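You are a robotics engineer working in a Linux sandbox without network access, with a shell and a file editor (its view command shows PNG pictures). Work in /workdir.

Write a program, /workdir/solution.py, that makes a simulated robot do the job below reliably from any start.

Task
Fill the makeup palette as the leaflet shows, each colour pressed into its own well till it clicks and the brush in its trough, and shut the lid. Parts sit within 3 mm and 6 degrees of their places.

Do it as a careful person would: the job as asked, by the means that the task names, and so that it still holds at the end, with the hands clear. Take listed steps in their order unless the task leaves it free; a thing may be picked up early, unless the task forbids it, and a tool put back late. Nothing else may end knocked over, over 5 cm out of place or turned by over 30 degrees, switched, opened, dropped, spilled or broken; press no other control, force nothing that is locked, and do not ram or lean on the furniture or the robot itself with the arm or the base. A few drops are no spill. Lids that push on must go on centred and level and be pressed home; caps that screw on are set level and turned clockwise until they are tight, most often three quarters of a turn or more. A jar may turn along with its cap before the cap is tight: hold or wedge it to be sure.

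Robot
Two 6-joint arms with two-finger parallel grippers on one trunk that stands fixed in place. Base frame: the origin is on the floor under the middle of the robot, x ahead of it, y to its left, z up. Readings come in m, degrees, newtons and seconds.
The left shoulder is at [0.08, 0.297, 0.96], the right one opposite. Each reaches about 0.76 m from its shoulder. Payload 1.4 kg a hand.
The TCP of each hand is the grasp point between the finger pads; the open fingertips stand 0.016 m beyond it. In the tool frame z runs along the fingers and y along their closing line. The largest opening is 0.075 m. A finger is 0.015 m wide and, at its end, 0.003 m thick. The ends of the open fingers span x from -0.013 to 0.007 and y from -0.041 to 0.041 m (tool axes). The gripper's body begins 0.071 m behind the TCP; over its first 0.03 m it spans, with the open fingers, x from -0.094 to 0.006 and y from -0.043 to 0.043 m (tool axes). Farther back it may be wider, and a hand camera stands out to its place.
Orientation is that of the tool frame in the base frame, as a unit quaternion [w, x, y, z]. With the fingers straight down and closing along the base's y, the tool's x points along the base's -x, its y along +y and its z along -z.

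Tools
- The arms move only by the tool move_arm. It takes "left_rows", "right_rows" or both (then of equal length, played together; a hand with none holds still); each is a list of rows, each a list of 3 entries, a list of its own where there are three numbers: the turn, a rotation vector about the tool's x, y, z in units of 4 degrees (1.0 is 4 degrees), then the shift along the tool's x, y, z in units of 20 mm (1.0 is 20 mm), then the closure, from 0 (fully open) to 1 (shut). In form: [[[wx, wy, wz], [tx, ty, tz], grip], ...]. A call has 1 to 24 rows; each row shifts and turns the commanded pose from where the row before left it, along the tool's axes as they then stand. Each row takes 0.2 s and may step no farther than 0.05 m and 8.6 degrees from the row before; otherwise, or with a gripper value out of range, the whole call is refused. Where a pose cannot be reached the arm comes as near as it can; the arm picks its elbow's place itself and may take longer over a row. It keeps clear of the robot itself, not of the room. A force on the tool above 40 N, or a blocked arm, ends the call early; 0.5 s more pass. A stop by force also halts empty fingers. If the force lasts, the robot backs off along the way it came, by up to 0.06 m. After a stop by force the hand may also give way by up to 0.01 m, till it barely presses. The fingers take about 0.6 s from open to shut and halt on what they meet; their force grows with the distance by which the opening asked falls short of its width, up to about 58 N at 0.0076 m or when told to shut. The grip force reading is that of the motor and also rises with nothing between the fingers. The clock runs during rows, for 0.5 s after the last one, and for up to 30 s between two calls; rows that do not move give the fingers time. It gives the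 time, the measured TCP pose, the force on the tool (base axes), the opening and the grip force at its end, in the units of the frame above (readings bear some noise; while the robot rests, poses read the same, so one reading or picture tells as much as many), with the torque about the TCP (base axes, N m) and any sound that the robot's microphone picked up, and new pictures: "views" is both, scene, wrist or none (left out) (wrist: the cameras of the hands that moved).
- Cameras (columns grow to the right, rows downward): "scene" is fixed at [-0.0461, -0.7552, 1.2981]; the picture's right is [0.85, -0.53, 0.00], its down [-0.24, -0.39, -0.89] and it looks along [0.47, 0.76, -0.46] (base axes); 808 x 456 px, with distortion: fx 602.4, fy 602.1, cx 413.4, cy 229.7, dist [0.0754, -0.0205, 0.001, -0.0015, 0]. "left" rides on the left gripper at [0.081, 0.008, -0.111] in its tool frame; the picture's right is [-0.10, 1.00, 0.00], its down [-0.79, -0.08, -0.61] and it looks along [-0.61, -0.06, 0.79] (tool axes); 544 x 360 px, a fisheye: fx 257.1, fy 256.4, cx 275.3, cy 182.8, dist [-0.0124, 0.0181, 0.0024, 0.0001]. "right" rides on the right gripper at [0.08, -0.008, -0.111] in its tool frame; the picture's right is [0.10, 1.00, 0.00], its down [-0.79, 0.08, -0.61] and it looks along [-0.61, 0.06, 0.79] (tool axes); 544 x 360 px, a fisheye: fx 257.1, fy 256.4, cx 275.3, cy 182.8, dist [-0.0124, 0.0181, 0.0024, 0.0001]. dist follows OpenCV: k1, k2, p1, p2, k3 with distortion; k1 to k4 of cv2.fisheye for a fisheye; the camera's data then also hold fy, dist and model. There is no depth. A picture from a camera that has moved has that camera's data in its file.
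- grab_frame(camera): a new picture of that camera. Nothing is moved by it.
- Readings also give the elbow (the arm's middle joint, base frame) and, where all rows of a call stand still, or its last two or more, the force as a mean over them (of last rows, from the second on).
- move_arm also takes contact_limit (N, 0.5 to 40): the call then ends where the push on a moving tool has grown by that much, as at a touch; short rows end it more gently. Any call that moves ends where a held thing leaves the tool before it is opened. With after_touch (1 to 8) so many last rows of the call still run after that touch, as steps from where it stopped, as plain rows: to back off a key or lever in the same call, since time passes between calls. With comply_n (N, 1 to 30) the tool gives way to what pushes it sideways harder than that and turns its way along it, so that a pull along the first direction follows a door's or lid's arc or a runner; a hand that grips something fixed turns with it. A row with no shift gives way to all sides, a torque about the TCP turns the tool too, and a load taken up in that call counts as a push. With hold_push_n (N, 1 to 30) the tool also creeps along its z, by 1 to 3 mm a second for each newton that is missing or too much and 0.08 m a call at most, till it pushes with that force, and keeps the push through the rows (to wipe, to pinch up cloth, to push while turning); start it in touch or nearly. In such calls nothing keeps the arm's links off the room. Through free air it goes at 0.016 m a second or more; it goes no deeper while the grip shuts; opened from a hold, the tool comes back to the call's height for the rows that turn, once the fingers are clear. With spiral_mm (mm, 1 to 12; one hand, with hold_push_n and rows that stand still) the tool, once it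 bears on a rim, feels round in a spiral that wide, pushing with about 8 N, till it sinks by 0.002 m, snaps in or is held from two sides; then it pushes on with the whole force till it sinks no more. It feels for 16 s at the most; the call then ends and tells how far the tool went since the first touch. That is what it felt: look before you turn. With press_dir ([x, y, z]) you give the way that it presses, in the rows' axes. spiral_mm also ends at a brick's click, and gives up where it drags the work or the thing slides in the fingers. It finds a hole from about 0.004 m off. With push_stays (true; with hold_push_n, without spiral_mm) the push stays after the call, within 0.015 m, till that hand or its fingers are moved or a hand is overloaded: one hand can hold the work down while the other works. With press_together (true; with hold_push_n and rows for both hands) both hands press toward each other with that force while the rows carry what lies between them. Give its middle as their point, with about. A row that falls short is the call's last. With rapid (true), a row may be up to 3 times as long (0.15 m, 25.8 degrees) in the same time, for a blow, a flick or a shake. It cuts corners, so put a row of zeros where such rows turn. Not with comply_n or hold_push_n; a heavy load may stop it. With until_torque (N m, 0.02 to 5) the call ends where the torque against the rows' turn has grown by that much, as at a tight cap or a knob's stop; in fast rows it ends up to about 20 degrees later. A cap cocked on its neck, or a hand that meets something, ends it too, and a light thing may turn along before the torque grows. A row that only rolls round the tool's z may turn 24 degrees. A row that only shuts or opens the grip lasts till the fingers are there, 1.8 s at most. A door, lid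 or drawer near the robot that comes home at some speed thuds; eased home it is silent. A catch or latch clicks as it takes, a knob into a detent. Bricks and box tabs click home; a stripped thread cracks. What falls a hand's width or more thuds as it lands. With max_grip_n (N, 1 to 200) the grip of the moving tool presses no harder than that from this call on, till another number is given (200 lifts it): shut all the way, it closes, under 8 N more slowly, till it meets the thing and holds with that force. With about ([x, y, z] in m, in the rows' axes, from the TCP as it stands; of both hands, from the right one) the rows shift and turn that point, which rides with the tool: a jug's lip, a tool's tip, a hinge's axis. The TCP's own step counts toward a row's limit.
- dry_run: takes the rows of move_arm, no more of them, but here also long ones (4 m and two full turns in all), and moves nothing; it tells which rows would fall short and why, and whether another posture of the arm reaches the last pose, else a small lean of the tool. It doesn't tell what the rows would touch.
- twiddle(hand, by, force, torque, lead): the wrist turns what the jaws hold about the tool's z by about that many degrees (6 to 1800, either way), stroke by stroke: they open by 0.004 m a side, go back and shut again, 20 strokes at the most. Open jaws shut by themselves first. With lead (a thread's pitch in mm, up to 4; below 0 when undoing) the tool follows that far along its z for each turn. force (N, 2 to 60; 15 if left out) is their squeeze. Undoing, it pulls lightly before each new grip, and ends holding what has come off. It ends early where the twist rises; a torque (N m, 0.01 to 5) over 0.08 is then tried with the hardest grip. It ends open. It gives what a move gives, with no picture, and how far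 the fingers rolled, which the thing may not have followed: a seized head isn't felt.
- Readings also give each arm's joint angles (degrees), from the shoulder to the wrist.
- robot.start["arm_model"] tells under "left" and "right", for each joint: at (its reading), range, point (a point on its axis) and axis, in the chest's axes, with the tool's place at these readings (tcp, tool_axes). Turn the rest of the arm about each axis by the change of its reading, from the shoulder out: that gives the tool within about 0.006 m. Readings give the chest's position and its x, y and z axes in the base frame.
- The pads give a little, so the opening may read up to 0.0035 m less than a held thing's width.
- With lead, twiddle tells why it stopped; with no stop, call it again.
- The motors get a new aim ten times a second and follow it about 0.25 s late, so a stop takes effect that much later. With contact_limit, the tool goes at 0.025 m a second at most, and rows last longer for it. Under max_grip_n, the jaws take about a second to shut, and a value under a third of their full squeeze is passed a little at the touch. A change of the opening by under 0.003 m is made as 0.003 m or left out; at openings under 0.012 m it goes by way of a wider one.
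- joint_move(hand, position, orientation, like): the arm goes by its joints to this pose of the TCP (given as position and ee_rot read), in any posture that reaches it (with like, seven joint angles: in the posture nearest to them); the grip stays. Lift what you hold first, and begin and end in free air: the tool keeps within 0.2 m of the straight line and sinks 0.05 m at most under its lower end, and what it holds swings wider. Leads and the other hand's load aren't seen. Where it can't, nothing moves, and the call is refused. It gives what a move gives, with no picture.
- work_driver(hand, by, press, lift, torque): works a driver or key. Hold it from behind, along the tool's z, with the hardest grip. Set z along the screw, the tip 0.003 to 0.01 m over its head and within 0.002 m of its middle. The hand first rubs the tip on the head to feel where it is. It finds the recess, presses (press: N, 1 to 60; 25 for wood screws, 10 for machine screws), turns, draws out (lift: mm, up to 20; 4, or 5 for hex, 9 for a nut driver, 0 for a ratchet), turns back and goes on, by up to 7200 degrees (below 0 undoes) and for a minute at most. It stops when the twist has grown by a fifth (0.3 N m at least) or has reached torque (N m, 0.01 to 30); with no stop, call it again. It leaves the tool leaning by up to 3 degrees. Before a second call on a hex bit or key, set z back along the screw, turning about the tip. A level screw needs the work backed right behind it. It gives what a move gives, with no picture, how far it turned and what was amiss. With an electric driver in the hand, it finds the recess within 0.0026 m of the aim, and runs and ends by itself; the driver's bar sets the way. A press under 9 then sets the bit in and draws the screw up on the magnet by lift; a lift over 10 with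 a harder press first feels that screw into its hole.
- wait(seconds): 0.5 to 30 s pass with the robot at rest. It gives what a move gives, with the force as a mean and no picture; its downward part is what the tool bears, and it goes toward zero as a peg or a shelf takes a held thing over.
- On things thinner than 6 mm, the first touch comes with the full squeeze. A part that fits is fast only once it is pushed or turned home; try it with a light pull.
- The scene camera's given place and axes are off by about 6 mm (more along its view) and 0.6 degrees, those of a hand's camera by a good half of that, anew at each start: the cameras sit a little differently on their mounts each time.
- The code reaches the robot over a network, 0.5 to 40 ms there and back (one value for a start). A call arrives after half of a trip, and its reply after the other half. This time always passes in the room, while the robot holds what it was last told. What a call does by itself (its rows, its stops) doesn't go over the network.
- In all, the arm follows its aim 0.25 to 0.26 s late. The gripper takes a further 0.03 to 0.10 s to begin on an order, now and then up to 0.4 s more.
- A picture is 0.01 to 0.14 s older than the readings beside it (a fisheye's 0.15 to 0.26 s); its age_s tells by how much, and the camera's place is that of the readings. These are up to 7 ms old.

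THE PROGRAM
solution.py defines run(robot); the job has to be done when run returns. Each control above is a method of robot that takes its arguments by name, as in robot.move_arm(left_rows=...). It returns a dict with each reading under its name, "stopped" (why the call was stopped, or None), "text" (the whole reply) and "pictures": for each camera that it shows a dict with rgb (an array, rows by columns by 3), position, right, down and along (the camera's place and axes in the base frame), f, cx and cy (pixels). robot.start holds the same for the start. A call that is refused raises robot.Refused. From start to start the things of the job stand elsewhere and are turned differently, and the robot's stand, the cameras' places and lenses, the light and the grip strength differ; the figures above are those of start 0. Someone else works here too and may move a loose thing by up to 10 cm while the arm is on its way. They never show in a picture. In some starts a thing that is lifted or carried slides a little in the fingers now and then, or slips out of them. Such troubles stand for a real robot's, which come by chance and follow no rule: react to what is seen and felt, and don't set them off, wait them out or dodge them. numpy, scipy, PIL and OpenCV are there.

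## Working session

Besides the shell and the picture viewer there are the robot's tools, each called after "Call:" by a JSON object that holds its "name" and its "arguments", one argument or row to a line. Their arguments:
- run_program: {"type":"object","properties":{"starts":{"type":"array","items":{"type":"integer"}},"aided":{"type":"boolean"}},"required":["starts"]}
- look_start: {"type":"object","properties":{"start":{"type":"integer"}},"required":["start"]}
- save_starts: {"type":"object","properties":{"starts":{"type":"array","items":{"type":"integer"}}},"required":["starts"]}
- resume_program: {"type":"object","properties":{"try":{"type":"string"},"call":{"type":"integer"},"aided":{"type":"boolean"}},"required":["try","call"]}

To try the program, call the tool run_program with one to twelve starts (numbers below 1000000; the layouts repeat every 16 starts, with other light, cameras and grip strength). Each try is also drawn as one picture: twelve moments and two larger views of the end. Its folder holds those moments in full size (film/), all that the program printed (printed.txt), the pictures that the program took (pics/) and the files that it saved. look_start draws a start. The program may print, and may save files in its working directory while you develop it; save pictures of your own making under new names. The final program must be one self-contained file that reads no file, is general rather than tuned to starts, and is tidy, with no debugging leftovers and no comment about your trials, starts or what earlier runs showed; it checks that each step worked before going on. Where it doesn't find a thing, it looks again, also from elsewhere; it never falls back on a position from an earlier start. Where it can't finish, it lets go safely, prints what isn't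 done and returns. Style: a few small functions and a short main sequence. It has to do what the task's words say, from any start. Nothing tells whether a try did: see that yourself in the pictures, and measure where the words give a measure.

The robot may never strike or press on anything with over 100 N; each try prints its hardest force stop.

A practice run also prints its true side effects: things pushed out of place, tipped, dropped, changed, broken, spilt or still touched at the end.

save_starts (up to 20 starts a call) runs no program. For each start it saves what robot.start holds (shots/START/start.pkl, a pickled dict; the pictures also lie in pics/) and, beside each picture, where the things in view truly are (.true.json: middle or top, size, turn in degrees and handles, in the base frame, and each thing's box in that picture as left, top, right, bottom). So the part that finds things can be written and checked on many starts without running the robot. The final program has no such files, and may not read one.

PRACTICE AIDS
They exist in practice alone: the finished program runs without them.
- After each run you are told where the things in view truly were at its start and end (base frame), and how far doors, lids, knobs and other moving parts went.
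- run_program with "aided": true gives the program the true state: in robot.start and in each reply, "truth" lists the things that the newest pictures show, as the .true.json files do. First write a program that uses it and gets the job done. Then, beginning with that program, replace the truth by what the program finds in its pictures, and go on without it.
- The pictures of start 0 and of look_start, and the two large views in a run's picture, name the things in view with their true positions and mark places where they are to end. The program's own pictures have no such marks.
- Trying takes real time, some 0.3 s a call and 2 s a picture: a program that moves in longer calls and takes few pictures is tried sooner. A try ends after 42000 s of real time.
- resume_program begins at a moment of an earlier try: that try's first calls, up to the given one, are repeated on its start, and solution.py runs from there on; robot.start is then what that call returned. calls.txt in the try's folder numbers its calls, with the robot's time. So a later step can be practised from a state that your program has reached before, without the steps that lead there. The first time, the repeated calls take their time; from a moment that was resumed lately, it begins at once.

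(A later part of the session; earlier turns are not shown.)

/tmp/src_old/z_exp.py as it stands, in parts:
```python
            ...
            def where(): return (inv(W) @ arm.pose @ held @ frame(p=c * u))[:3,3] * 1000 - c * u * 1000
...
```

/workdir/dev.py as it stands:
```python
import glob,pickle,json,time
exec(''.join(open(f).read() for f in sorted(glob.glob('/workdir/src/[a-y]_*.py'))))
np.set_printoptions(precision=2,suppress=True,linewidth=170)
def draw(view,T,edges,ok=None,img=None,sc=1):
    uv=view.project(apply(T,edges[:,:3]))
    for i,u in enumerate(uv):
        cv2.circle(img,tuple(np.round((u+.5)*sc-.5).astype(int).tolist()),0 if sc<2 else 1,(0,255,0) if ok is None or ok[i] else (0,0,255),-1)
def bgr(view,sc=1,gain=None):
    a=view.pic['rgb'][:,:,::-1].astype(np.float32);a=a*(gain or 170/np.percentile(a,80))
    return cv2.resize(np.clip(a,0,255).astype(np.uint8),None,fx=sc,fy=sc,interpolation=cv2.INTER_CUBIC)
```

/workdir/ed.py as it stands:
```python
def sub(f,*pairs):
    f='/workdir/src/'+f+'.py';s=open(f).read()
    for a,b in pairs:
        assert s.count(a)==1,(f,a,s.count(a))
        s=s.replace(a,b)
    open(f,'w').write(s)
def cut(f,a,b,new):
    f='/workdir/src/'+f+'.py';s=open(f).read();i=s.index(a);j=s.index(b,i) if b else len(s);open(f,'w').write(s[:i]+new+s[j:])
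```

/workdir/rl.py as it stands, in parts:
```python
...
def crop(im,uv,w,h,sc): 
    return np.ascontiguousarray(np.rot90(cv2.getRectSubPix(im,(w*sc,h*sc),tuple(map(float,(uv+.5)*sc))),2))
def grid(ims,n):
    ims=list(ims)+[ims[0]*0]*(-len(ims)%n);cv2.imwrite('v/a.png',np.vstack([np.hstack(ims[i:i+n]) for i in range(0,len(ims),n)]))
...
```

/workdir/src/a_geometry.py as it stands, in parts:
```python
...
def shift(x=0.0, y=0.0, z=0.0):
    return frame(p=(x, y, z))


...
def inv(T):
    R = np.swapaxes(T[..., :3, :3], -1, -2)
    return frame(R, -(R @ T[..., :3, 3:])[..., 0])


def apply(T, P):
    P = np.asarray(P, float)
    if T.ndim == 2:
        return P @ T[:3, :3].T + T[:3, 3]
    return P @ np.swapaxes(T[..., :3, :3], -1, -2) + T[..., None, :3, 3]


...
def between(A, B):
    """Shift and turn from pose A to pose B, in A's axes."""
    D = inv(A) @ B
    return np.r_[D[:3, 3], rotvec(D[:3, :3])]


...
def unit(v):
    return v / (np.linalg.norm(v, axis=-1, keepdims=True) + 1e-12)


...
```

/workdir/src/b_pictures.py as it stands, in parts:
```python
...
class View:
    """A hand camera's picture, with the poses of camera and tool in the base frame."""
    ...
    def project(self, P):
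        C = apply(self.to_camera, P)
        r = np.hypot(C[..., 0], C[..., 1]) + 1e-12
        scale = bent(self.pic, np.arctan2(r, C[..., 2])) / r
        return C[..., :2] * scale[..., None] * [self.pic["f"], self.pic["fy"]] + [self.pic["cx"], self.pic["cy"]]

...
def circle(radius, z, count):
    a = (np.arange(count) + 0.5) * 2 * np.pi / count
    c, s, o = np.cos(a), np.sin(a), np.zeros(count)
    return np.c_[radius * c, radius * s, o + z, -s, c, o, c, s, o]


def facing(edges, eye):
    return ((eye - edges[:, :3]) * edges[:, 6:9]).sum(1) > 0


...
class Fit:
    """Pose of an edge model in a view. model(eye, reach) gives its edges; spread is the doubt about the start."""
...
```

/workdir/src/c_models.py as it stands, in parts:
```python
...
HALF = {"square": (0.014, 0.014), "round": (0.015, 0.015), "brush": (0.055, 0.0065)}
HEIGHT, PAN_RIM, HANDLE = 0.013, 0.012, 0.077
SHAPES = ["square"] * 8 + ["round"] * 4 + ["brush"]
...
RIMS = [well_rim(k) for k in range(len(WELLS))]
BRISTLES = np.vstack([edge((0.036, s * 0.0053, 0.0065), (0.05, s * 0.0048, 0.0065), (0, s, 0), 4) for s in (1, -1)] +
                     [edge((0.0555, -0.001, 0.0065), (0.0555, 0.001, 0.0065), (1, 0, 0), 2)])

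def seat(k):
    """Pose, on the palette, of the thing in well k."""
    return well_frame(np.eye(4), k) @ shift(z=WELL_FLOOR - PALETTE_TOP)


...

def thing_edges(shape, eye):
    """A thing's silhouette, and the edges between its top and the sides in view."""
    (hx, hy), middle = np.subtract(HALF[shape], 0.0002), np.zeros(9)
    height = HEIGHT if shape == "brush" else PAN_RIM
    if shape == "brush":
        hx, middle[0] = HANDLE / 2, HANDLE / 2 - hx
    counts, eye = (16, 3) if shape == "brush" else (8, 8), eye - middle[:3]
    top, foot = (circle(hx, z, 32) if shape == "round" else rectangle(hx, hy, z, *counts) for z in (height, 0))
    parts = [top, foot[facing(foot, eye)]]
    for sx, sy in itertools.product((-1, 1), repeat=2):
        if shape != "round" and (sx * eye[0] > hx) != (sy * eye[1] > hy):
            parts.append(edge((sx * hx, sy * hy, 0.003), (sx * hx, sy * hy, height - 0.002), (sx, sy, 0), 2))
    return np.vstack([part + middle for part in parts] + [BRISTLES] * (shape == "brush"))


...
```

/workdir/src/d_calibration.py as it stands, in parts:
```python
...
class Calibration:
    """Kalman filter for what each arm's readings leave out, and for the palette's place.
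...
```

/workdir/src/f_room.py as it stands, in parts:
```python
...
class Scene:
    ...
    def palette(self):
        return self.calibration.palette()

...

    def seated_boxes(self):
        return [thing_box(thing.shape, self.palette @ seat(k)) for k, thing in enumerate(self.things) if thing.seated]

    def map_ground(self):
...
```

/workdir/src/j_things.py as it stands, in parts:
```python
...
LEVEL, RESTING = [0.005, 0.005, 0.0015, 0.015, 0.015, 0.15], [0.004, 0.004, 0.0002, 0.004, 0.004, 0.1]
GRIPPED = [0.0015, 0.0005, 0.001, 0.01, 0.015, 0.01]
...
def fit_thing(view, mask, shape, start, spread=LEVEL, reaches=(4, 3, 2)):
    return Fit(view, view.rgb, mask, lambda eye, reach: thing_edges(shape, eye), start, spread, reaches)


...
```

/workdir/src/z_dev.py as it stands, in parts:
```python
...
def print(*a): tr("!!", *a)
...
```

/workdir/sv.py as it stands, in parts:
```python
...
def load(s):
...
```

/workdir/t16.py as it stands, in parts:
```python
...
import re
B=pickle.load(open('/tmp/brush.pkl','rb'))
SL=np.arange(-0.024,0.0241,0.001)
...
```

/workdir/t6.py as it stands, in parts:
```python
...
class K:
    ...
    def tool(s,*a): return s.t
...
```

View /workdir/v/a.png

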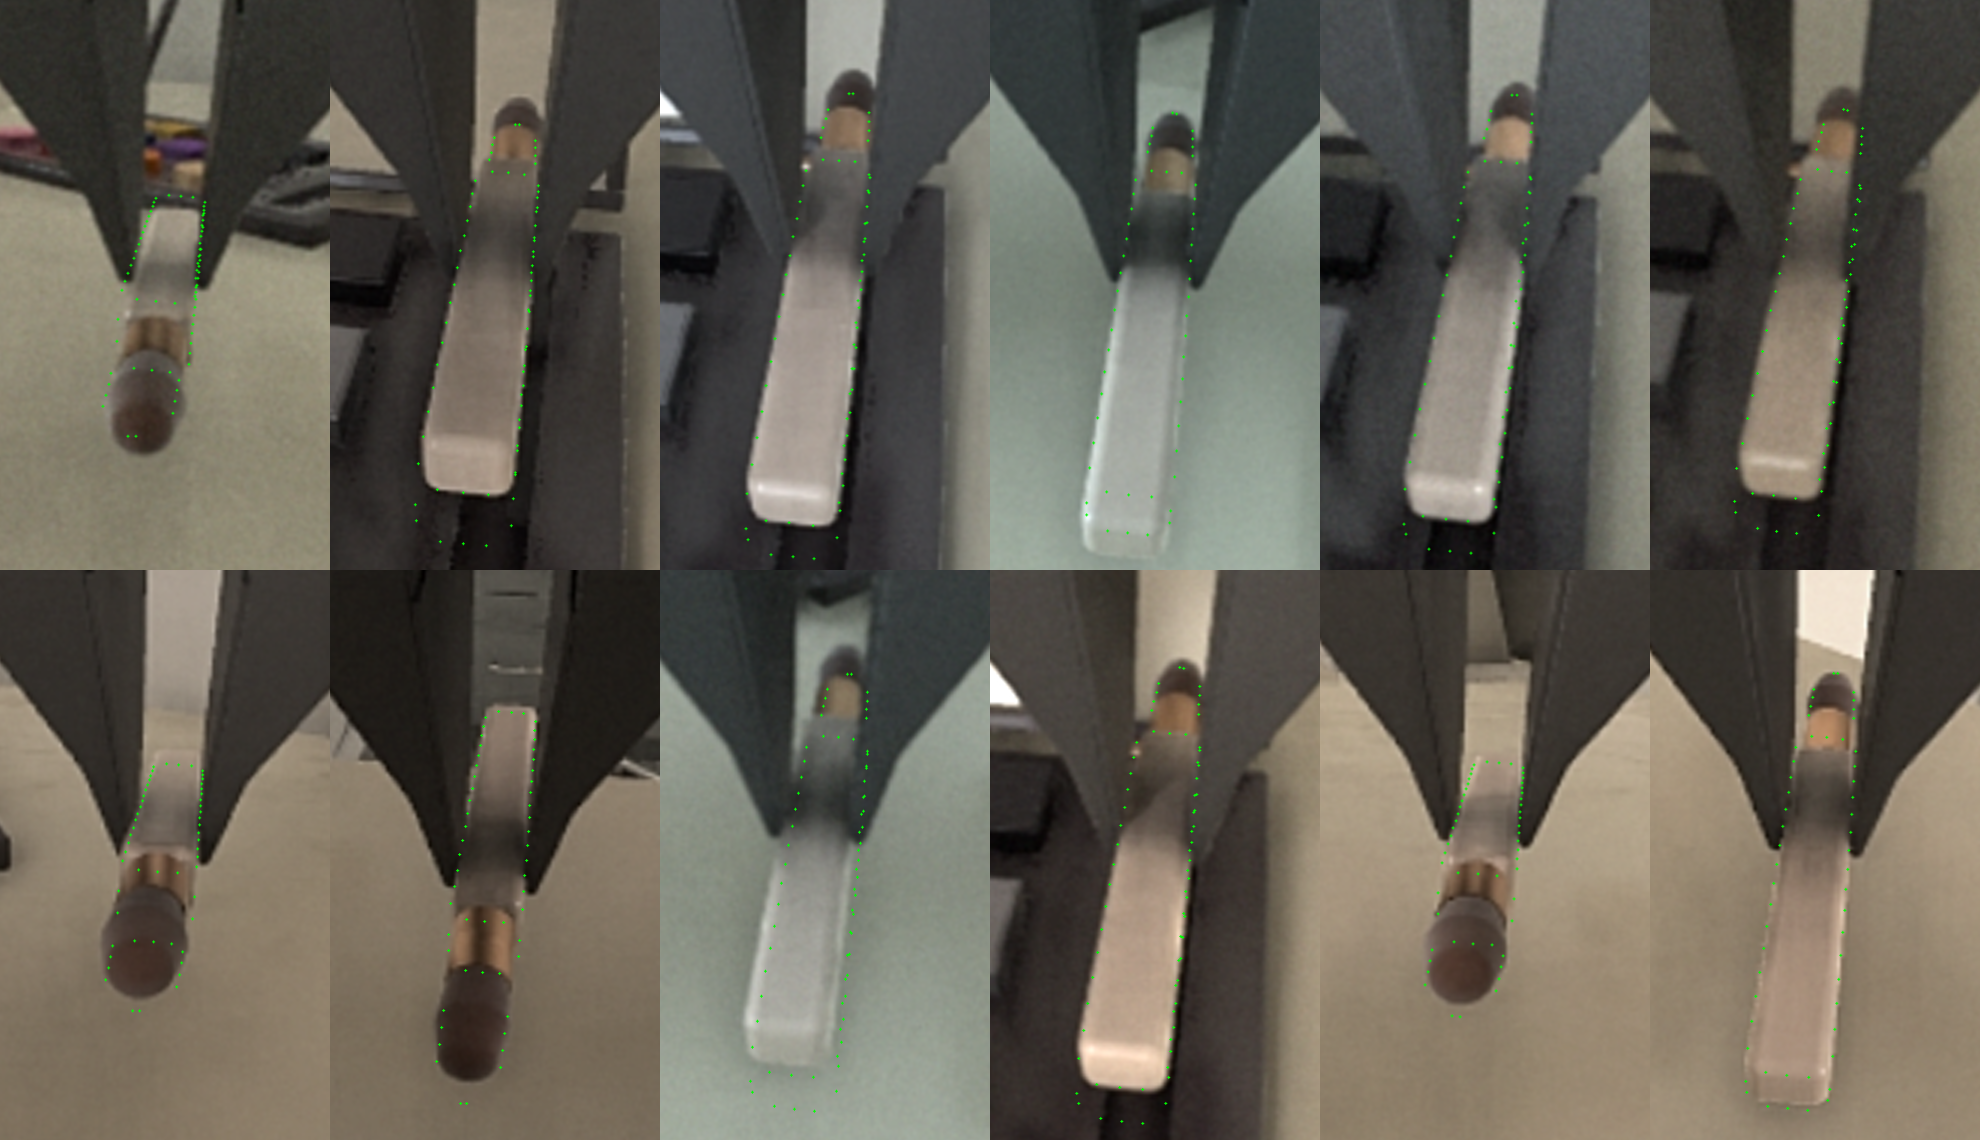

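```bash
cd /workdir; export OMP_NUM_THREADS=1 OPENBLAS_NUM_THREADS=1; cat > t17.py <<'E'
from rl import *
import re
B=pickle.load(open('/tmp/brush.pkl','rb'))
def balanced(edges):
    across = np.abs(edges[:, 3]) < 0.7
    return np.repeat(edges, np.where(across, max(round((~across).sum() / across.sum()), 1), 1), 0)
out=[]
for kind,name,i,l,start,e in B:
    if kind!='hand': continue
    cal=Calibration(start);cal.state=e['state'].copy();v=View(e['pic'],e['side'],e['joints'],e['lag'],e['opening'],cal)
    P=v.tool@e['held'];fits=[]
    for x in np.arange(-0.016,0.017,0.002):
        for z in (-0.003,0,0.003):
            f=Fit(v,v.rgb,v.open,lambda eye,r:balanced(thing_edges('brush',eye)),P@shift(x,0,z),GRIPPED,(4,3,2))
            fits.append((x,z,f.merit,f.quality,f.pose))
    out.append(fits)
pickle.dump(out,open('/tmp/brushfits.pkl','wb'))
E
time python t17.py; cat > t18.py <<'E'
from rl import *
B=[b for b in pickle.load(open('/tmp/brush.pkl','rb')) if b[0]=='hand'];F=pickle.load(open('/tmp/brushfits.pkl','rb'))
ims=[]
for (kind,name,i,l,start,e),fits in zip(B,F):
    cal=Calibration(start);cal.state=e['state'].copy();v=View(e['pic'],e['side'],e['joints'],e['lag'],e['opening'],cal);P=v.tool@e['held']
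    D=np.array([np.r_[between(P,f[4])[[0,2,4]]*[1000,1000,57],f[2],f[3]] for f in fits]);b=D[:,3].argmax();near=np.abs(D[:,0])<2.5;n=np.where(near,D[:,3],0).argmax();far=np.where(np.abs(D[:,0]-D[b,0])>4,D[:,3],0).argmax()
    toward=apply(inv(P),v.eye)[0]>0
    if abs(D[b,0])>3 or D[b,4]<.7:
        print(len(ims),name,i,'bristles' if toward else 'handle  ','best',D[b],'near %.2f q %.2f'%(D[n,3]/D[b,3],D[n,4]),'second %.2f at %.0f'%(D[far,3]/D[b,3],D[far,0]))
        pose=fits[b][4];im=bgr(v,2);draw(v,pose,thing_edges('brush',apply(inv(pose),v.eye)),None,im,2);c=crop(im,v.project(apply(pose,(.02 if toward else -.02,0,.006))),90,200,2);cv2.putText(c,str(len(ims)),(2,20),0,.7,(0,255,255),2);ims.append(c)
grid(ims[:33],11)
E
python t18.py
```

```text
0 023_start38 61 handle   best [3.58 3.07 0.67 0.33 0.94] near 0.72 q 0.78 second 0.82 at -4
1 023_start53 94 bristles best [-13.77   5.05   1.69   0.31   0.97] near 0.81 q 0.70 second 0.81 at -1
2 023_start55 69 bristles best [-4.78 -2.75  3.03  0.25  0.78] near 0.82 q 0.72 second 0.82 at -1
3 023_start55 72 handle   best [ 8.15 -2.15  3.14  0.33  0.92] near 0.80 q 0.76 second 0.80 at 0
4 026_start54 61 handle   best [4.59 1.6  2.48 0.33 0.99] near 0.77 q 0.75 second 0.76 at -11
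5 026_start57 56 bristles best [-3.29 -2.03 -0.79  0.25  0.75] near 0.99 q 0.89 second 0.99 at 1
6 026_start63 15 handle   best [12.61 -0.19 -0.1   0.22  0.71] near 0.90 q 0.77 second 0.90 at 1
7 027_start60 103 handle   best [-5.3   1.88 -0.22  0.32  0.91] near 0.76 q 0.75 second 0.93 at -12
8 027_start66 63 handle   best [3.08 1.01 3.21 0.32 0.93] near 0.99 q 0.93 second 0.84 at -2
9 028_start65 57 handle   best [4.14 5.6  0.49 0.34 0.94] near 0.84 q 0.90 second 0.74 at 9
10 028_start69 104 bristles best [ 3.46  3.26 -0.8   0.22  0.68] near 0.94 q 0.83 second 0.94 at -1
11 028_start69 107 bristles best [ 1.52  3.07 -0.7   0.23  0.64] near 1.00 q 0.64 second 0.99 at -7
12 028_start69 110 handle   best [ 3.42  2.42 -0.08  0.27  0.88] near 0.65 q 0.56 second 0.71 at 8
13 028_start69 113 handle   best [7.23 1.56 0.12 0.33 0.98] near 0.68 q 0.68 second 0.76 at 3
14 028_start74 61 handle   best [6.14 1.29 2.53 0.2  0.77] near 0.91 q 0.66 second 0.91 at 1
15 028_start77 72 bristles best [8.18 3.39 2.47 0.26 0.8 ] near 0.91 q 0.75 second 0.91 at -2
16 028_start81 57 handle   best [-5.51  0.65 -1.21  0.34  0.9 ] near 0.70 q 0.67 second 0.91 at -12
17 029_start67 51 bristles best [-0.1  -1.6  -1.16  0.24  0.68] near 1.00 q 0.68 second 0.95 at 15
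18 029_start70 59 handle   best [3.45 3.76 1.24 0.33 0.94] near 0.84 q 0.82 second 0.84 at -1
19 029_start71 86 bristles best [-2.63 -0.21 -1.04  0.19  0.6 ] near 0.99 q 0.60 second 0.92 at -14
20 029_start76 88 bristles best [-13.85  -0.14  -1.94   0.26   0.9 ] near 0.91 q 0.71 second 0.91 at -1
21 030_start69 113 bristles best [-9.89  3.66 -1.19  0.2   0.68] near 0.86 q 0.51 second 0.88 at -4
22 030_start69 137 handle   best [ 3.77 -0.9   1.06  0.25  0.88] near 0.97 q 0.81 second 0.82 at 10
23 030_start69 146 handle   best [-3.13  0.52  1.18  0.3   0.9 ] near 1.00 q 0.90 second 0.77 at 3
24 030_start69 149 handle   best [11.2   6.02 -0.02  0.23  0.75] near 0.70 q 0.56 second 0.88 at 16
25 030_start69 152 handle   best [-3.41 -1.78  0.28  0.27  0.89] near 0.80 q 0.71 second 0.80 at 1
26 030_start69 155 handle   best [3.26 2.65 0.08 0.26 0.8 ] near 0.73 q 0.62 second 0.73 at 8
27 030_start69 168 handle   best [ 4.66 -1.08  1.07  0.28  0.97] near 0.67 q 0.59 second 0.71 at 9
28 030_start69 171 handle   best [4.57 3.65 0.31 0.26 0.82] near 0.71 q 0.60 second 0.78 at 11
29 030_start69 177 handle   best [3.51 2.3  0.15 0.29 0.91] near 0.67 q 0.61 second 0.67 at -2
30 030_start69 180 handle   best [3.61 2.74 0.57 0.26 0.86] near 0.68 q 0.61 second 0.70 at 11
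31 030_start69 183 handle   best [ 7.09 -0.23  0.33  0.26  0.83] near 0.75 q 0.62 second 0.75 at 1
32 030_start69 186 handle   best [-4.   -4.9  -1.4   0.24  0.85] near 0.85 q 0.70 second 0.83 at -11
33 030_start69 189 handle   best [3.77 2.62 0.28 0.27 0.83] near 0.74 q 0.63 second 0.74 at -1
34 030_start69 192 handle   best [ 3.45  2.05 -0.14  0.27  0.89] near 0.69 q 0.59 second 0.76 at 8
35 030_start69 195 handle   best [3.76 4.   0.74 0.22 0.84] near 0.79 q 0.61 second 0.96 at 9
36 030_start69 204 handle   best [ 3.46  2.39 -0.06  0.24  0.8 ] near 0.49 q 0.41 second 0.77 at 11
37 030_start69 216 handle   best [ 4.16 -0.6   1.46  0.29  0.97] near 0.65 q 0.60 second 0.68 at 10
38 030_start69 219 handle   best [6.35 2.56 0.11 0.29 0.9 ] near 0.75 q 0.65 second 0.75 at 2
39 030_start69 225 handle   best [ 5.02 -0.89  1.09  0.27  0.86] near 0.68 q 0.54 second 0.78 at 9
40 030_start73 54 bristles best [-7.5  -1.41  2.52  0.24  0.7 ] near 0.94 q 0.66 second 0.94 at -0
41 030_start73 57 bristles best [9.45 3.14 1.64 0.27 0.77] near 0.94 q 0.79 second 0.94 at -1
42 030_start78 23 handle   best [ 4.92 -2.73  2.62  0.27  0.91] near 0.89 q 0.76 second 0.70 at 1
43 030_start78 79 handle   best [3.76 2.42 0.64 0.3  0.93] near 0.81 q 0.86 second 0.80 at -8
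44 030_start79 91 bristles best [-17.06   3.78  -1.34   0.16   0.66] near 0.67 q 0.40 second 0.96 at 12
45 030_start79 94 handle   best [11.72 -3.36  0.75  0.23  0.75] near 0.84 q 0.67 second 0.84 at 0
46 030_start79 97 handle   best [4.31 1.06 1.76 0.27 0.77] near 0.92 q 0.67 second 0.95 at -10
47 031_start101 274 bristles best [2.95 5.09 4.45 0.22 0.68] near 0.93 q 0.78 second 0.97 at -5
48 031_start69 120 bristles best [-1.68 -2.33  0.04  0.19  0.65] near 1.00 q 0.65 second 0.77 at -7
49 031_start69 127 bristles best [-3.37  0.12  0.03  0.2   0.67] near 0.81 q 0.53 second 0.90 at -12
50 031_start79 68 bristles best [-1.65 -0.54 -0.89  0.24  0.68] near 1.00 q 0.68 second 0.84 at 4
51 031_start92 72 bristles best [-11.83  -2.74   0.78   0.26   0.78] near 0.50 q 0.44 second 0.91 at -7
52 031_start95 94 handle   best [ 4.18 -0.06 -1.07  0.21  0.79] near 0.92 q 0.58 second 0.92 at -0
53 031_start95 97 bristles best [-3.49 -0.65 -0.04  0.19  0.66] near 0.80 q 0.56 second 0.89 at -12
54 032_start117 120 bristles best [ 5.22 -1.63  0.86  0.24  0.7 ] near 0.98 q 0.68 second 0.91 at 9
55 032_start117 126 handle   best [ 3.03  4.94 -1.07  0.32  0.95] near 0.75 q 0.69 second 0.83 at -9
56 032_start133 116 bristles best [-4.89  2.81  1.08  0.19  0.65] near 0.91 q 0.59 second 0.91 at -0
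57 032_start133 122 handle   best [ 3.04  3.25 -0.1   0.32  0.9 ] near 0.99 q 0.89 second 0.77 at -6
58 032_start149 97 bristles best [-15.62   3.89  -0.22   0.23   0.73] near 0.65 q 0.48 second 0.87 at -9
59 032_start149 100 handle   best [ 4.42 -3.89 -4.15  0.25  0.9 ] near 0.85 q 0.75 second 0.70 at -1
60 033_start210 57 handle   best [ 3.36  5.56 -0.56  0.34  0.9 ] near 0.81 q 0.85 second 0.86 at -10
61 033_start211 53 bristles best [-4.51 -2.72  0.21  0.25  0.69] near 0.94 q 0.76 second 0.94 at 5
62 033_start213 86 bristles best [-4.2   0.18  0.84  0.25  0.72] near 0.96 q 0.68 second 0.96 at -0
63 033_start215 80 handle   best [7.   0.08 1.31 0.33 0.97] near 0.82 q 0.83 second 0.82 at 1
64 034_start216 60 handle   best [ 4.46 -1.14  2.09  0.33  0.98] near 0.69 q 0.66 second 0.77 at -3
65 034_start218 60 handle   best [14.8   3.84  0.54  0.2   0.68] near 0.65 q 0.50 second 0.83 at 11
66 034_start218 63 handle   best [-6.01 -2.27  3.32  0.34  0.92] near 0.99 q 0.97 second 0.99 at 0
67 034_start219 59 handle   best [-5.07  3.97 -0.9   0.26  0.79] near 0.94 q 0.73 second 0.94 at 1
68 034_start223 68 handle   best [-9.64 -3.12  1.65  0.33  0.91] near 0.74 q 0.68 second 0.90 at -16
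real	0m33.097s
user	0m32.177s
sys	0m0.569s
```

View /workdir/v/a.png

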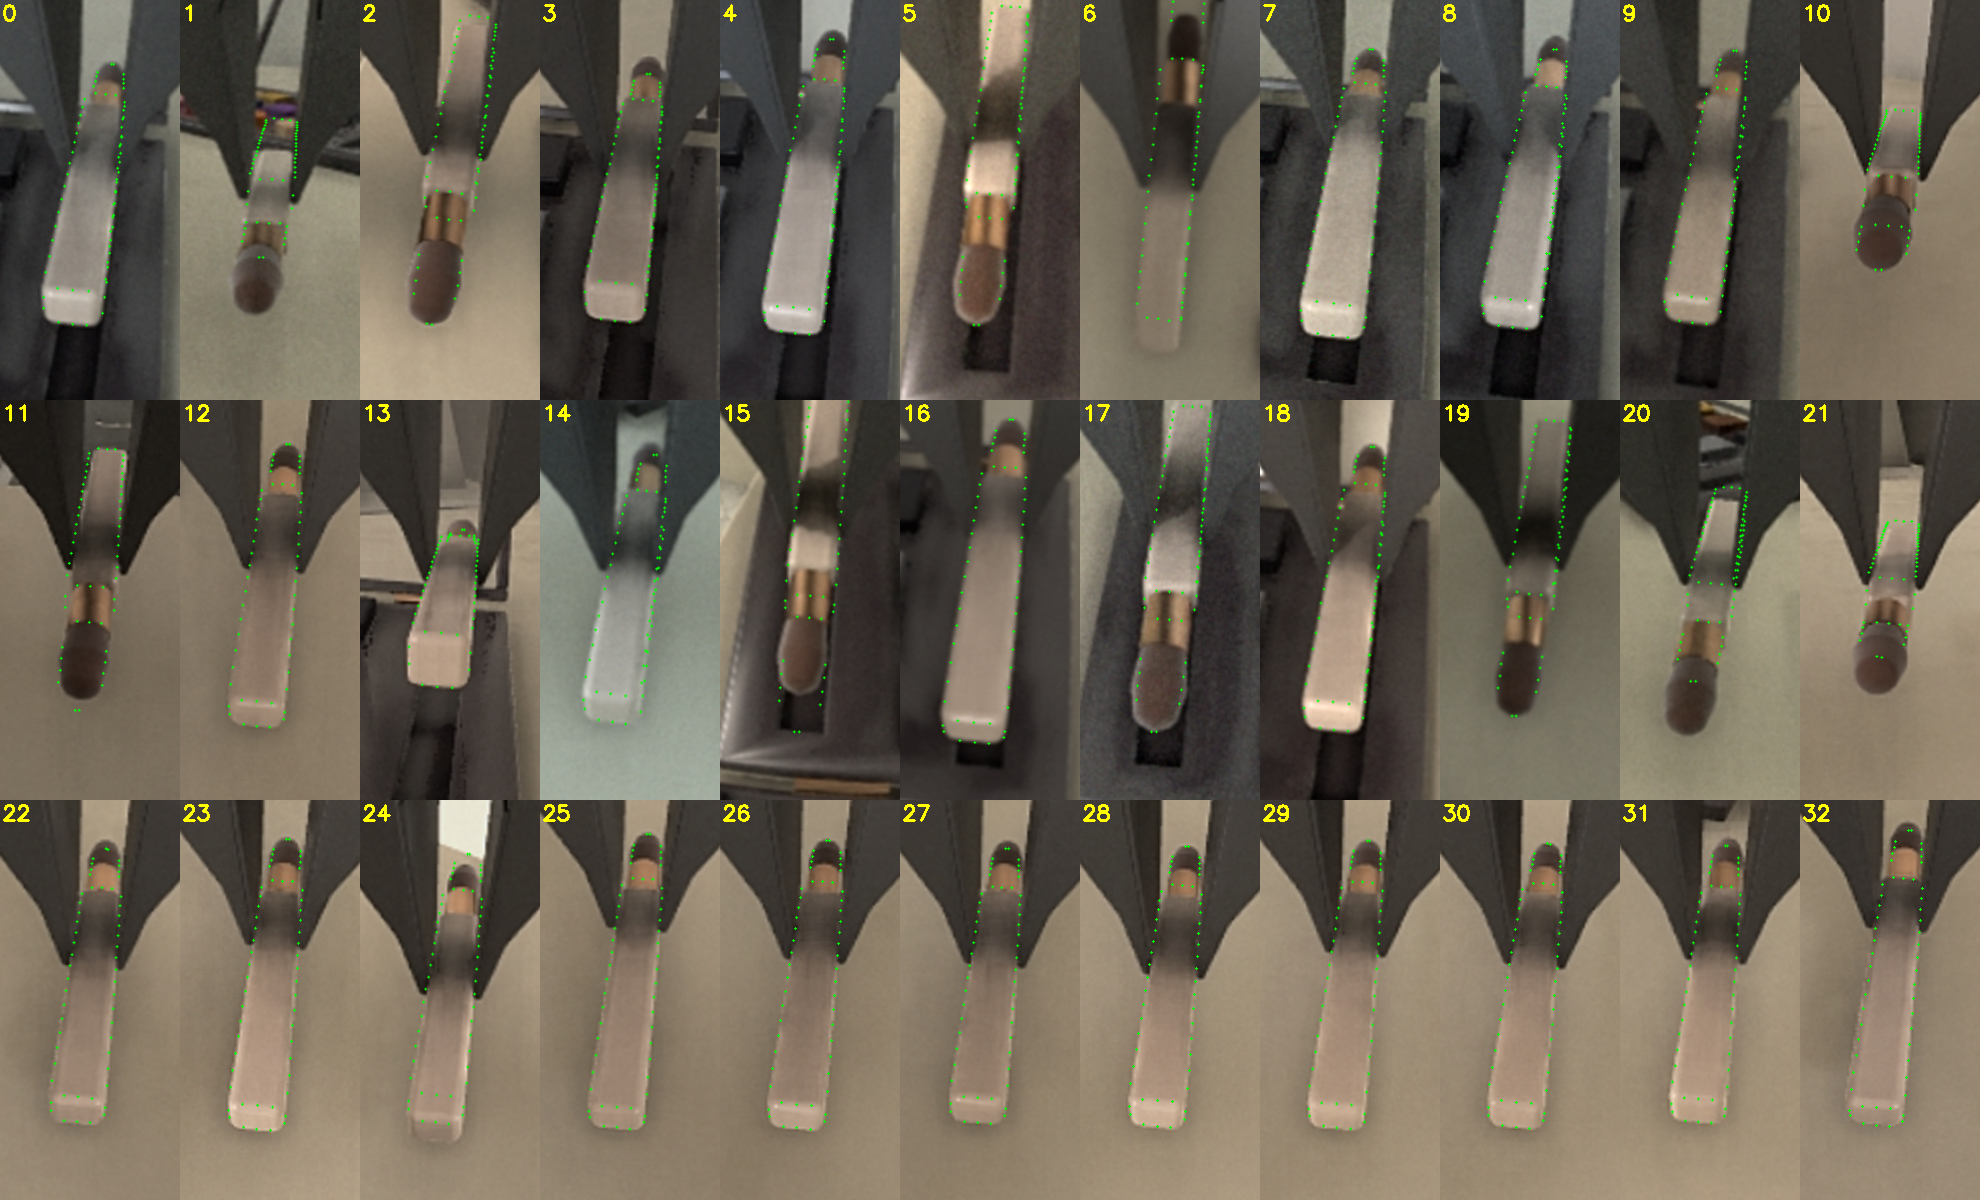

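```bash
cd /workdir; export OMP_NUM_THREADS=1 OPENBLAS_NUM_THREADS=1; cp -r src old/src_034; cat > /tmp/e.py <<'E'
from ed import *
cut('c_models','BRISTLES = np.vstack','\n\ndef seat',"BRISTLES, BRISTLES_HALF = np.array([0.043, 0, 0.0065]), np.array([0.012, 0.0058, 0.0058])\n")
sub('c_models',('''def thing_edges(shape, eye):''','''def bristle_edges(eye):
    """Silhouette of the bristles, which form an ellipsoid, where they stand out of the ferrule."""
    toward = (eye - BRISTLES) / BRISTLES_HALF
    distance, first = np.linalg.norm(toward), unit(np.cross((0, 1, 0), toward))
    axes = np.array([first, np.cross(toward / distance, first), toward / distance]) * BRISTLES_HALF
    points, along, outward = np.swapaxes(circle(1, 1 / distance, 20).reshape(-1, 3, 3) @ axes, 0, 1)
    return np.hstack([points + BRISTLES, unit(along), unit(outward)])[points[:, 0] > -0.005]


def thing_edges(shape, eye):'''),
('''    (hx, hy), middle = np.subtract(HALF[shape], 0.0002), np.zeros(9)
    height = HEIGHT if shape == "brush" else PAN_RIM
    if shape == "brush":
        hx, middle[0] = HANDLE / 2, HANDLE / 2 - hx
    counts, eye = (16, 3) if shape == "brush" else (8, 8), eye - middle[:3]
''','''    (hx, hy), middle = np.subtract(HALF[shape], 0.0002), np.zeros(9)
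    height, counts, bristles = PAN_RIM, (8, 8), []
    if shape == "brush":
        height, counts, bristles = HEIGHT, (NL, NE), [bristle_edges(eye)]
        hx, middle[0] = HANDLE / 2, HANDLE / 2 - hx
    eye = eye - middle[:3]
'''),('''+ [BRISTLES] * (shape == "brush"))''','+ bristles)'),('def seat(k):','NL, NE = 12, 8\n\n\ndef seat(k):'))
E
python /tmp/e.py; grep -n "BRISTLES" src/*.py; cat > t19.py <<'E'
from rl import *
import dev
B=[b for b in pickle.load(open('/tmp/brush.pkl','rb'))];V=[]
for kind,name,i,l,start,e in B:
    cal=Calibration(start);cal.state=e['state'].copy();v=View(e['pic'],e['side'],e['joints'],e['lag'],e['opening'],cal)
    if kind=='hand':
        P=v.tool@e['held']
        if apply(inv(P),v.eye)[0]>0: V.append((v,v.open,P,GRIPPED))
print(len(V))
def best(v,m,P,sp): return max((fit_thing(v,m,'brush',P@shift(x,0,z),sp) for x in (-.004,0,.004) for z in (-.002,.002)),key=lambda f:f.merit)
for cx,a in ((.043,.012),(.044,.011),(.042,.013),(.044,.012),(.045,.010),(.043,.011),(.045,.012),(.044,.013)):
  for r in (.0054,.0058,.0062):
    dev.BRISTLES[0]=cx;dev.BRISTLES_HALF[:]=a,r,r
    F=[best(*x) for x in V];print(cx,a,r,'%.4f %.3f'%(np.mean([f.merit for f in F]),np.mean([f.quality for f in F])))
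E
time python t19.py
```

```text
src/c_models.py:42:BRISTLES, BRISTLES_HALF = np.array([0.043, 0, 0.0065]), np.array([0.012, 0.0058, 0.0058])
src/c_models.py:69:    toward = (eye - BRISTLES) / BRISTLES_HALF
src/c_models.py:71:    axes = np.array([first, np.cross(toward / distance, first), toward / distance]) * BRISTLES_HALF
src/c_models.py:73:    return np.hstack([points + BRISTLES, unit(along), unit(outward)])[points[:, 0] > -0.005]
40
0.043 0.012 0.0054 0.2183 0.673
0.043 0.012 0.0058 0.2352 0.709
0.043 0.012 0.0062 0.2338 0.704
0.044 0.011 0.0054 0.2150 0.659
0.044 0.011 0.0058 0.2368 0.713
0.044 0.011 0.0062 0.2368 0.708
0.042 0.013 0.0054 0.2143 0.665
0.042 0.013 0.0058 0.2298 0.698
0.042 0.013 0.0062 0.2316 0.701
0.044 0.012 0.0054 0.2112 0.653
0.044 0.012 0.0058 0.2298 0.703
0.044 0.012 0.0062 0.2283 0.695
0.045 0.01 0.0054 0.2180 0.666
0.045 0.01 0.0058 0.2350 0.706
0.045 0.01 0.0062 0.2328 0.700
0.043 0.011 0.0054 0.2194 0.667
0.043 0.011 0.0058 0.2411 0.720
0.043 0.011 0.0062 0.2348 0.707
0.045 0.012 0.0054 0.2063 0.647
0.045 0.012 0.0058 0.2208 0.686
0.045 0.012 0.0062 0.2195 0.681
0.044 0.013 0.0054 0.2057 0.649
0.044 0.013 0.0058 0.2229 0.694
0.044 0.013 0.0062 0.2231 0.693
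real	0m32.211s
user	0m30.982s
sys	0m0.791s
```

```bash
cd /workdir; export OMP_NUM_THREADS=1 OPENBLAS_NUM_THREADS=1; sed -i 's/np.array(\[0.012, 0.0058, 0.0058\])/np.array([0.011, 0.006, 0.006])/' src/c_models.py; cat > t19.py <<'E'
from rl import *
import dev
B=[b for b in pickle.load(open('/tmp/brush.pkl','rb'))];V={0:[],1:[],2:[]}
for kind,name,i,l,start,e in B:
    if name=='030_start69': continue
    cal=Calibration(start);cal.state=e['state'].copy();v=View(e['pic'],e['side'],e['joints'],e['lag'],e['opening'],cal)
    if kind=='hand':
        P=v.tool@e['held'];V[int(apply(inv(P),v.eye)[0]>0)].append((v,v.open,P,GRIPPED))
    else: V[2].append((v,v.open,cal.palette()@seat(12),LEVEL))
print([len(v) for v in V.values()])
def best(v,m,P,sp): return max((fit_thing(v,m,'brush',P@shift(x,0,z),sp) for x in (-.004,0,.004) for z in (-.002,.002)),key=lambda f:f.merit)
for h in (.073,.074,.075,.076,.077,.078):
    dev.HANDLE=h;s=''
    for k in V:
        F=[best(*x) for x in V[k][:36]];s+=' | %.4f %.3f'%(np.mean([f.merit for f in F]),np.mean([f.quality for f in F]))
    print(h,s)
dev.HANDLE=.077;ims=[]
for k in V:
    for x in V[k][:44:4]:
        f=best(*x);v=x[0];im=bgr(v,3);draw(v,f.pose,f.edges,f.matched,im,3);ims.append(crop(im,v.project(apply(f.pose,(.035,0,.006))),70,90,3))
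grid(ims[:27],9)
E
time python t19.py
```

```text
[55, 37, 57]
0.073  | 0.2978 0.891 | 0.2148 0.678 | 0.2946 0.812
0.074  | 0.2966 0.890 | 0.2260 0.699 | 0.3046 0.835
0.075  | 0.2907 0.872 | 0.2339 0.709 | 0.3087 0.844
0.076  | 0.2859 0.855 | 0.2407 0.720 | 0.3085 0.842
0.077  | 0.2815 0.840 | 0.2404 0.722 | 0.2966 0.806
0.078  | 0.2790 0.835 | 0.2306 0.696 | 0.2890 0.792
real	0m23.897s
user	0m22.565s
sys	0m1.130s
```

View /workdir/v/a.png

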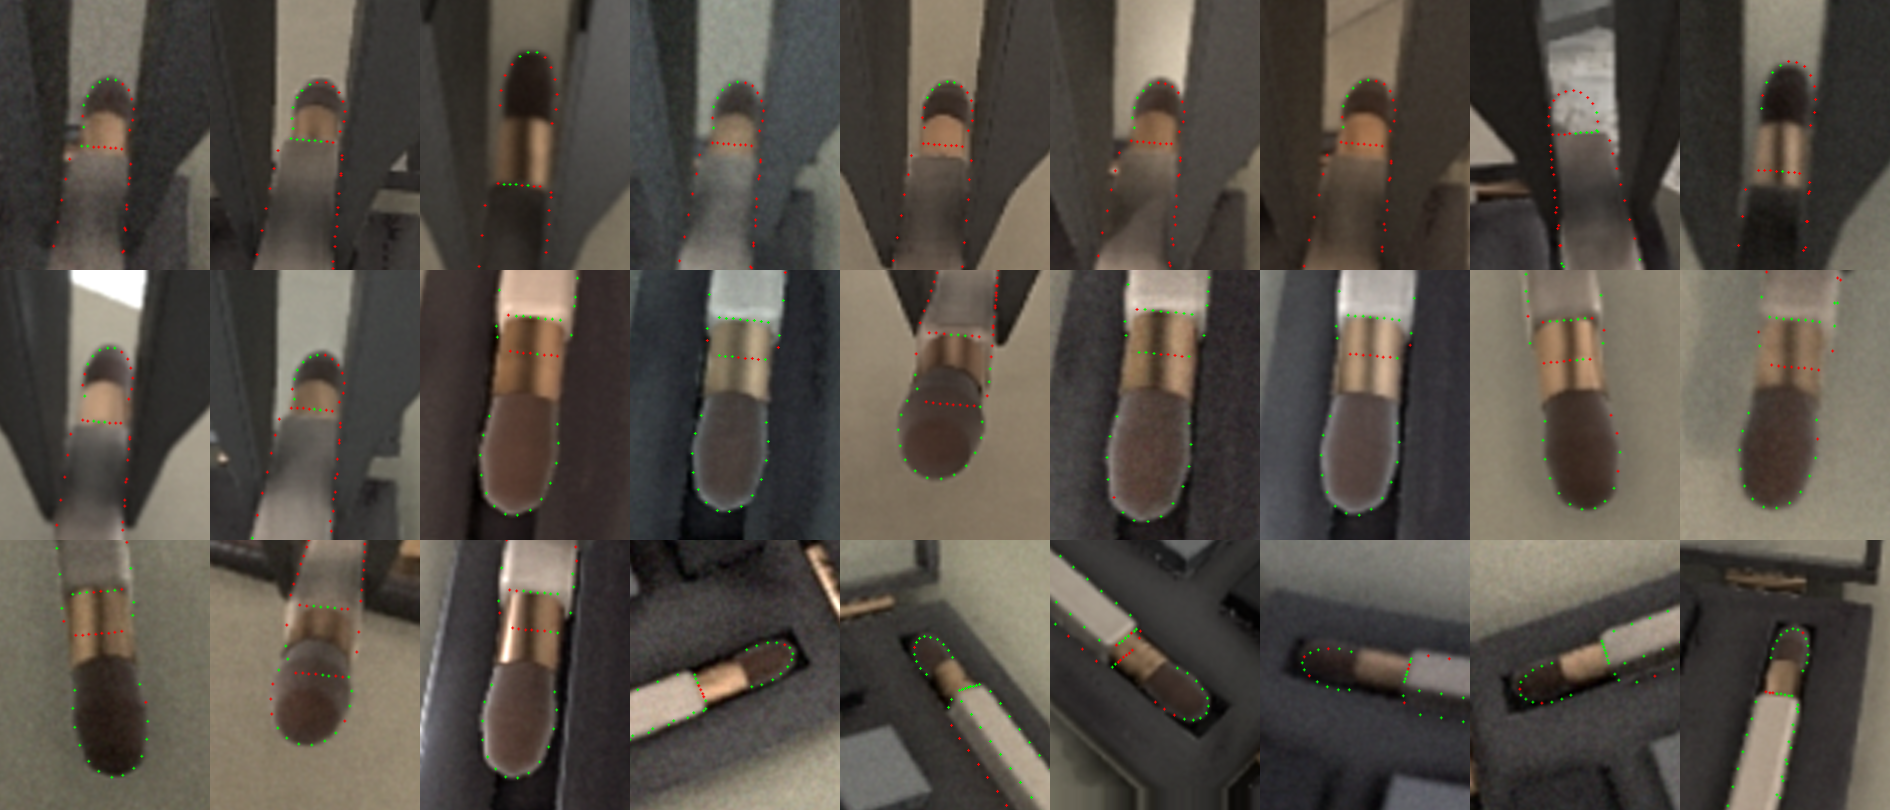

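```bash
cd /workdir; export OMP_NUM_THREADS=1 OPENBLAS_NUM_THREADS=1; cat > /tmp/e.py <<'E'
from ed import *
sub('c_models',('0.013, 0.012, 0.077','0.013, 0.012, 0.075'),
('''    parts = [top, foot[facing(foot, eye)]]
''','''    behind_ferrule = (foot[:, 6] > 0.5) & (shape == "brush")
    parts = [top, foot[facing(foot, eye) & ~behind_ferrule]]
'''))
E
python /tmp/e.py; sed -i 's/balanced(thing_edges(.brush.,eye))/thing_edges("brush",eye)/' t17.py; python t17.py; sed -i 's/if abs(D\[b,0\])>3 or D\[b,4\]<.7:/if (abs(D[b,0])>4.5 or D[b,4]<.72) and name not in ("030_start69","030_start79"):/' t18.py; python t18.py
```

```text
0 023_start38 61 handle   best [4.52 0.22 1.89 0.31 0.91] near 0.82 q 0.82 second 0.88 at -5
1 023_start53 94 bristles best [-7.67 -6.16  0.7   0.31  0.86] near 0.69 q 0.61 second 0.69 at 1
2 023_start55 72 handle   best [ 9.3  -1.3   0.97  0.33  0.96] near 0.88 q 0.82 second 0.88 at 1
3 026_start54 61 handle   best [4.59 2.78 1.55 0.33 0.96] near 0.81 q 0.73 second 0.81 at 0
4 027_start59 64 handle   best [-4.93  4.95 -0.39  0.31  0.88] near 0.97 q 0.86 second 0.97 at 1
5 027_start60 103 handle   best [-5.15 -0.65  1.51  0.32  0.94] near 0.71 q 0.68 second 0.99 at -11
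6 028_start65 57 handle   best [4.83 3.28 1.28 0.33 0.96] near 0.90 q 0.89 second 0.90 at -0
7 028_start69 107 bristles best [-6.06 -2.73  1.6   0.32  0.9 ] near 0.81 q 0.73 second 0.74 at -15
8 028_start69 110 handle   best [ 6.27 -2.46 -2.32  0.28  0.88] near 0.82 q 0.79 second 0.82 at 2
9 028_start69 113 handle   best [ 6.58  2.14 -0.09  0.34  1.  ] near 0.66 q 0.63 second 0.79 at -9
10 028_start74 61 handle   best [6.01 3.36 0.71 0.21 0.77] near 0.92 q 0.70 second 0.92 at 10
11 028_start74 64 bristles best [ 6.25  3.87 -1.04  0.32  0.92] near 0.84 q 0.81 second 0.84 at 2
12 028_start81 57 handle   best [-4.87 -0.99 -1.32  0.34  0.98] near 0.67 q 0.65 second 0.90 at -10
13 029_start67 51 bristles best [ 1.8  -0.76 -0.45  0.27  0.71] near 1.00 q 0.71 second 0.76 at 17
14 029_start72 66 handle   best [-9.7   2.37 -1.5   0.31  0.91] near 0.93 q 0.83 second 0.93 at -0
15 030_start78 23 handle   best [ 5.24 -0.88  0.63  0.26  0.89] near 0.61 q 0.55 second 0.68 at -8
16 031_start69 92 bristles best [-10.18   0.99   0.85   0.29   0.85] near 0.59 q 0.55 second 0.93 at -4
17 031_start92 72 bristles best [-12.97  -3.99   1.73   0.34   0.93] near 0.52 q 0.54 second 0.88 at -9
18 032_start133 116 bristles best [-11.64  -1.33  -0.96   0.22   0.71] near 0.62 q 0.54 second 0.98 at -7
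19 032_start133 122 handle   best [5.58 0.08 0.38 0.32 0.96] near 0.76 q 0.76 second 0.88 at -7
20 032_start149 97 bristles best [-13.64   2.94   1.34   0.31   0.83] near 0.44 q 0.38 second 0.86 at -9
21 032_start165 112 bristles best [ 4.83 -3.3  -2.1   0.25  0.79] near 0.88 q 0.69 second 0.76 at -0
22 033_start213 86 bristles best [-14.78  -3.37   2.18   0.33   0.9 ] near 0.69 q 0.61 second 0.91 at -10
23 033_start213 89 handle   best [ 4.61 -1.    0.59  0.32  0.98] near 0.74 q 0.79 second 0.87 at -6
24 033_start215 80 handle   best [6.75 1.59 0.59 0.34 1.  ] near 0.80 q 0.80 second 0.80 at 1
25 034_start216 60 handle   best [ 5.62 -0.82  0.54  0.31  0.95] near 0.75 q 0.74 second 0.82 at -6
26 034_start218 60 handle   best [11.28 -1.03  0.54  0.18  0.75] near 0.80 q 0.60 second 1.00 at 5
27 034_start218 63 handle   best [-6.13  0.39  1.74  0.34  0.92] near 0.95 q 0.92 second 0.95 at 1
28 034_start219 59 handle   best [-5.77  4.98 -0.41  0.29  0.84] near 0.85 q 0.72 second 0.85 at -1
29 034_start220 71 bristles best [-4.8  -3.03  0.4   0.29  0.94] near 0.88 q 0.81 second 0.49 at 3
30 034_start223 68 handle   best [-9.48 -2.13  0.58  0.32  0.91] near 0.74 q 0.70 second 0.88 at -15
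```

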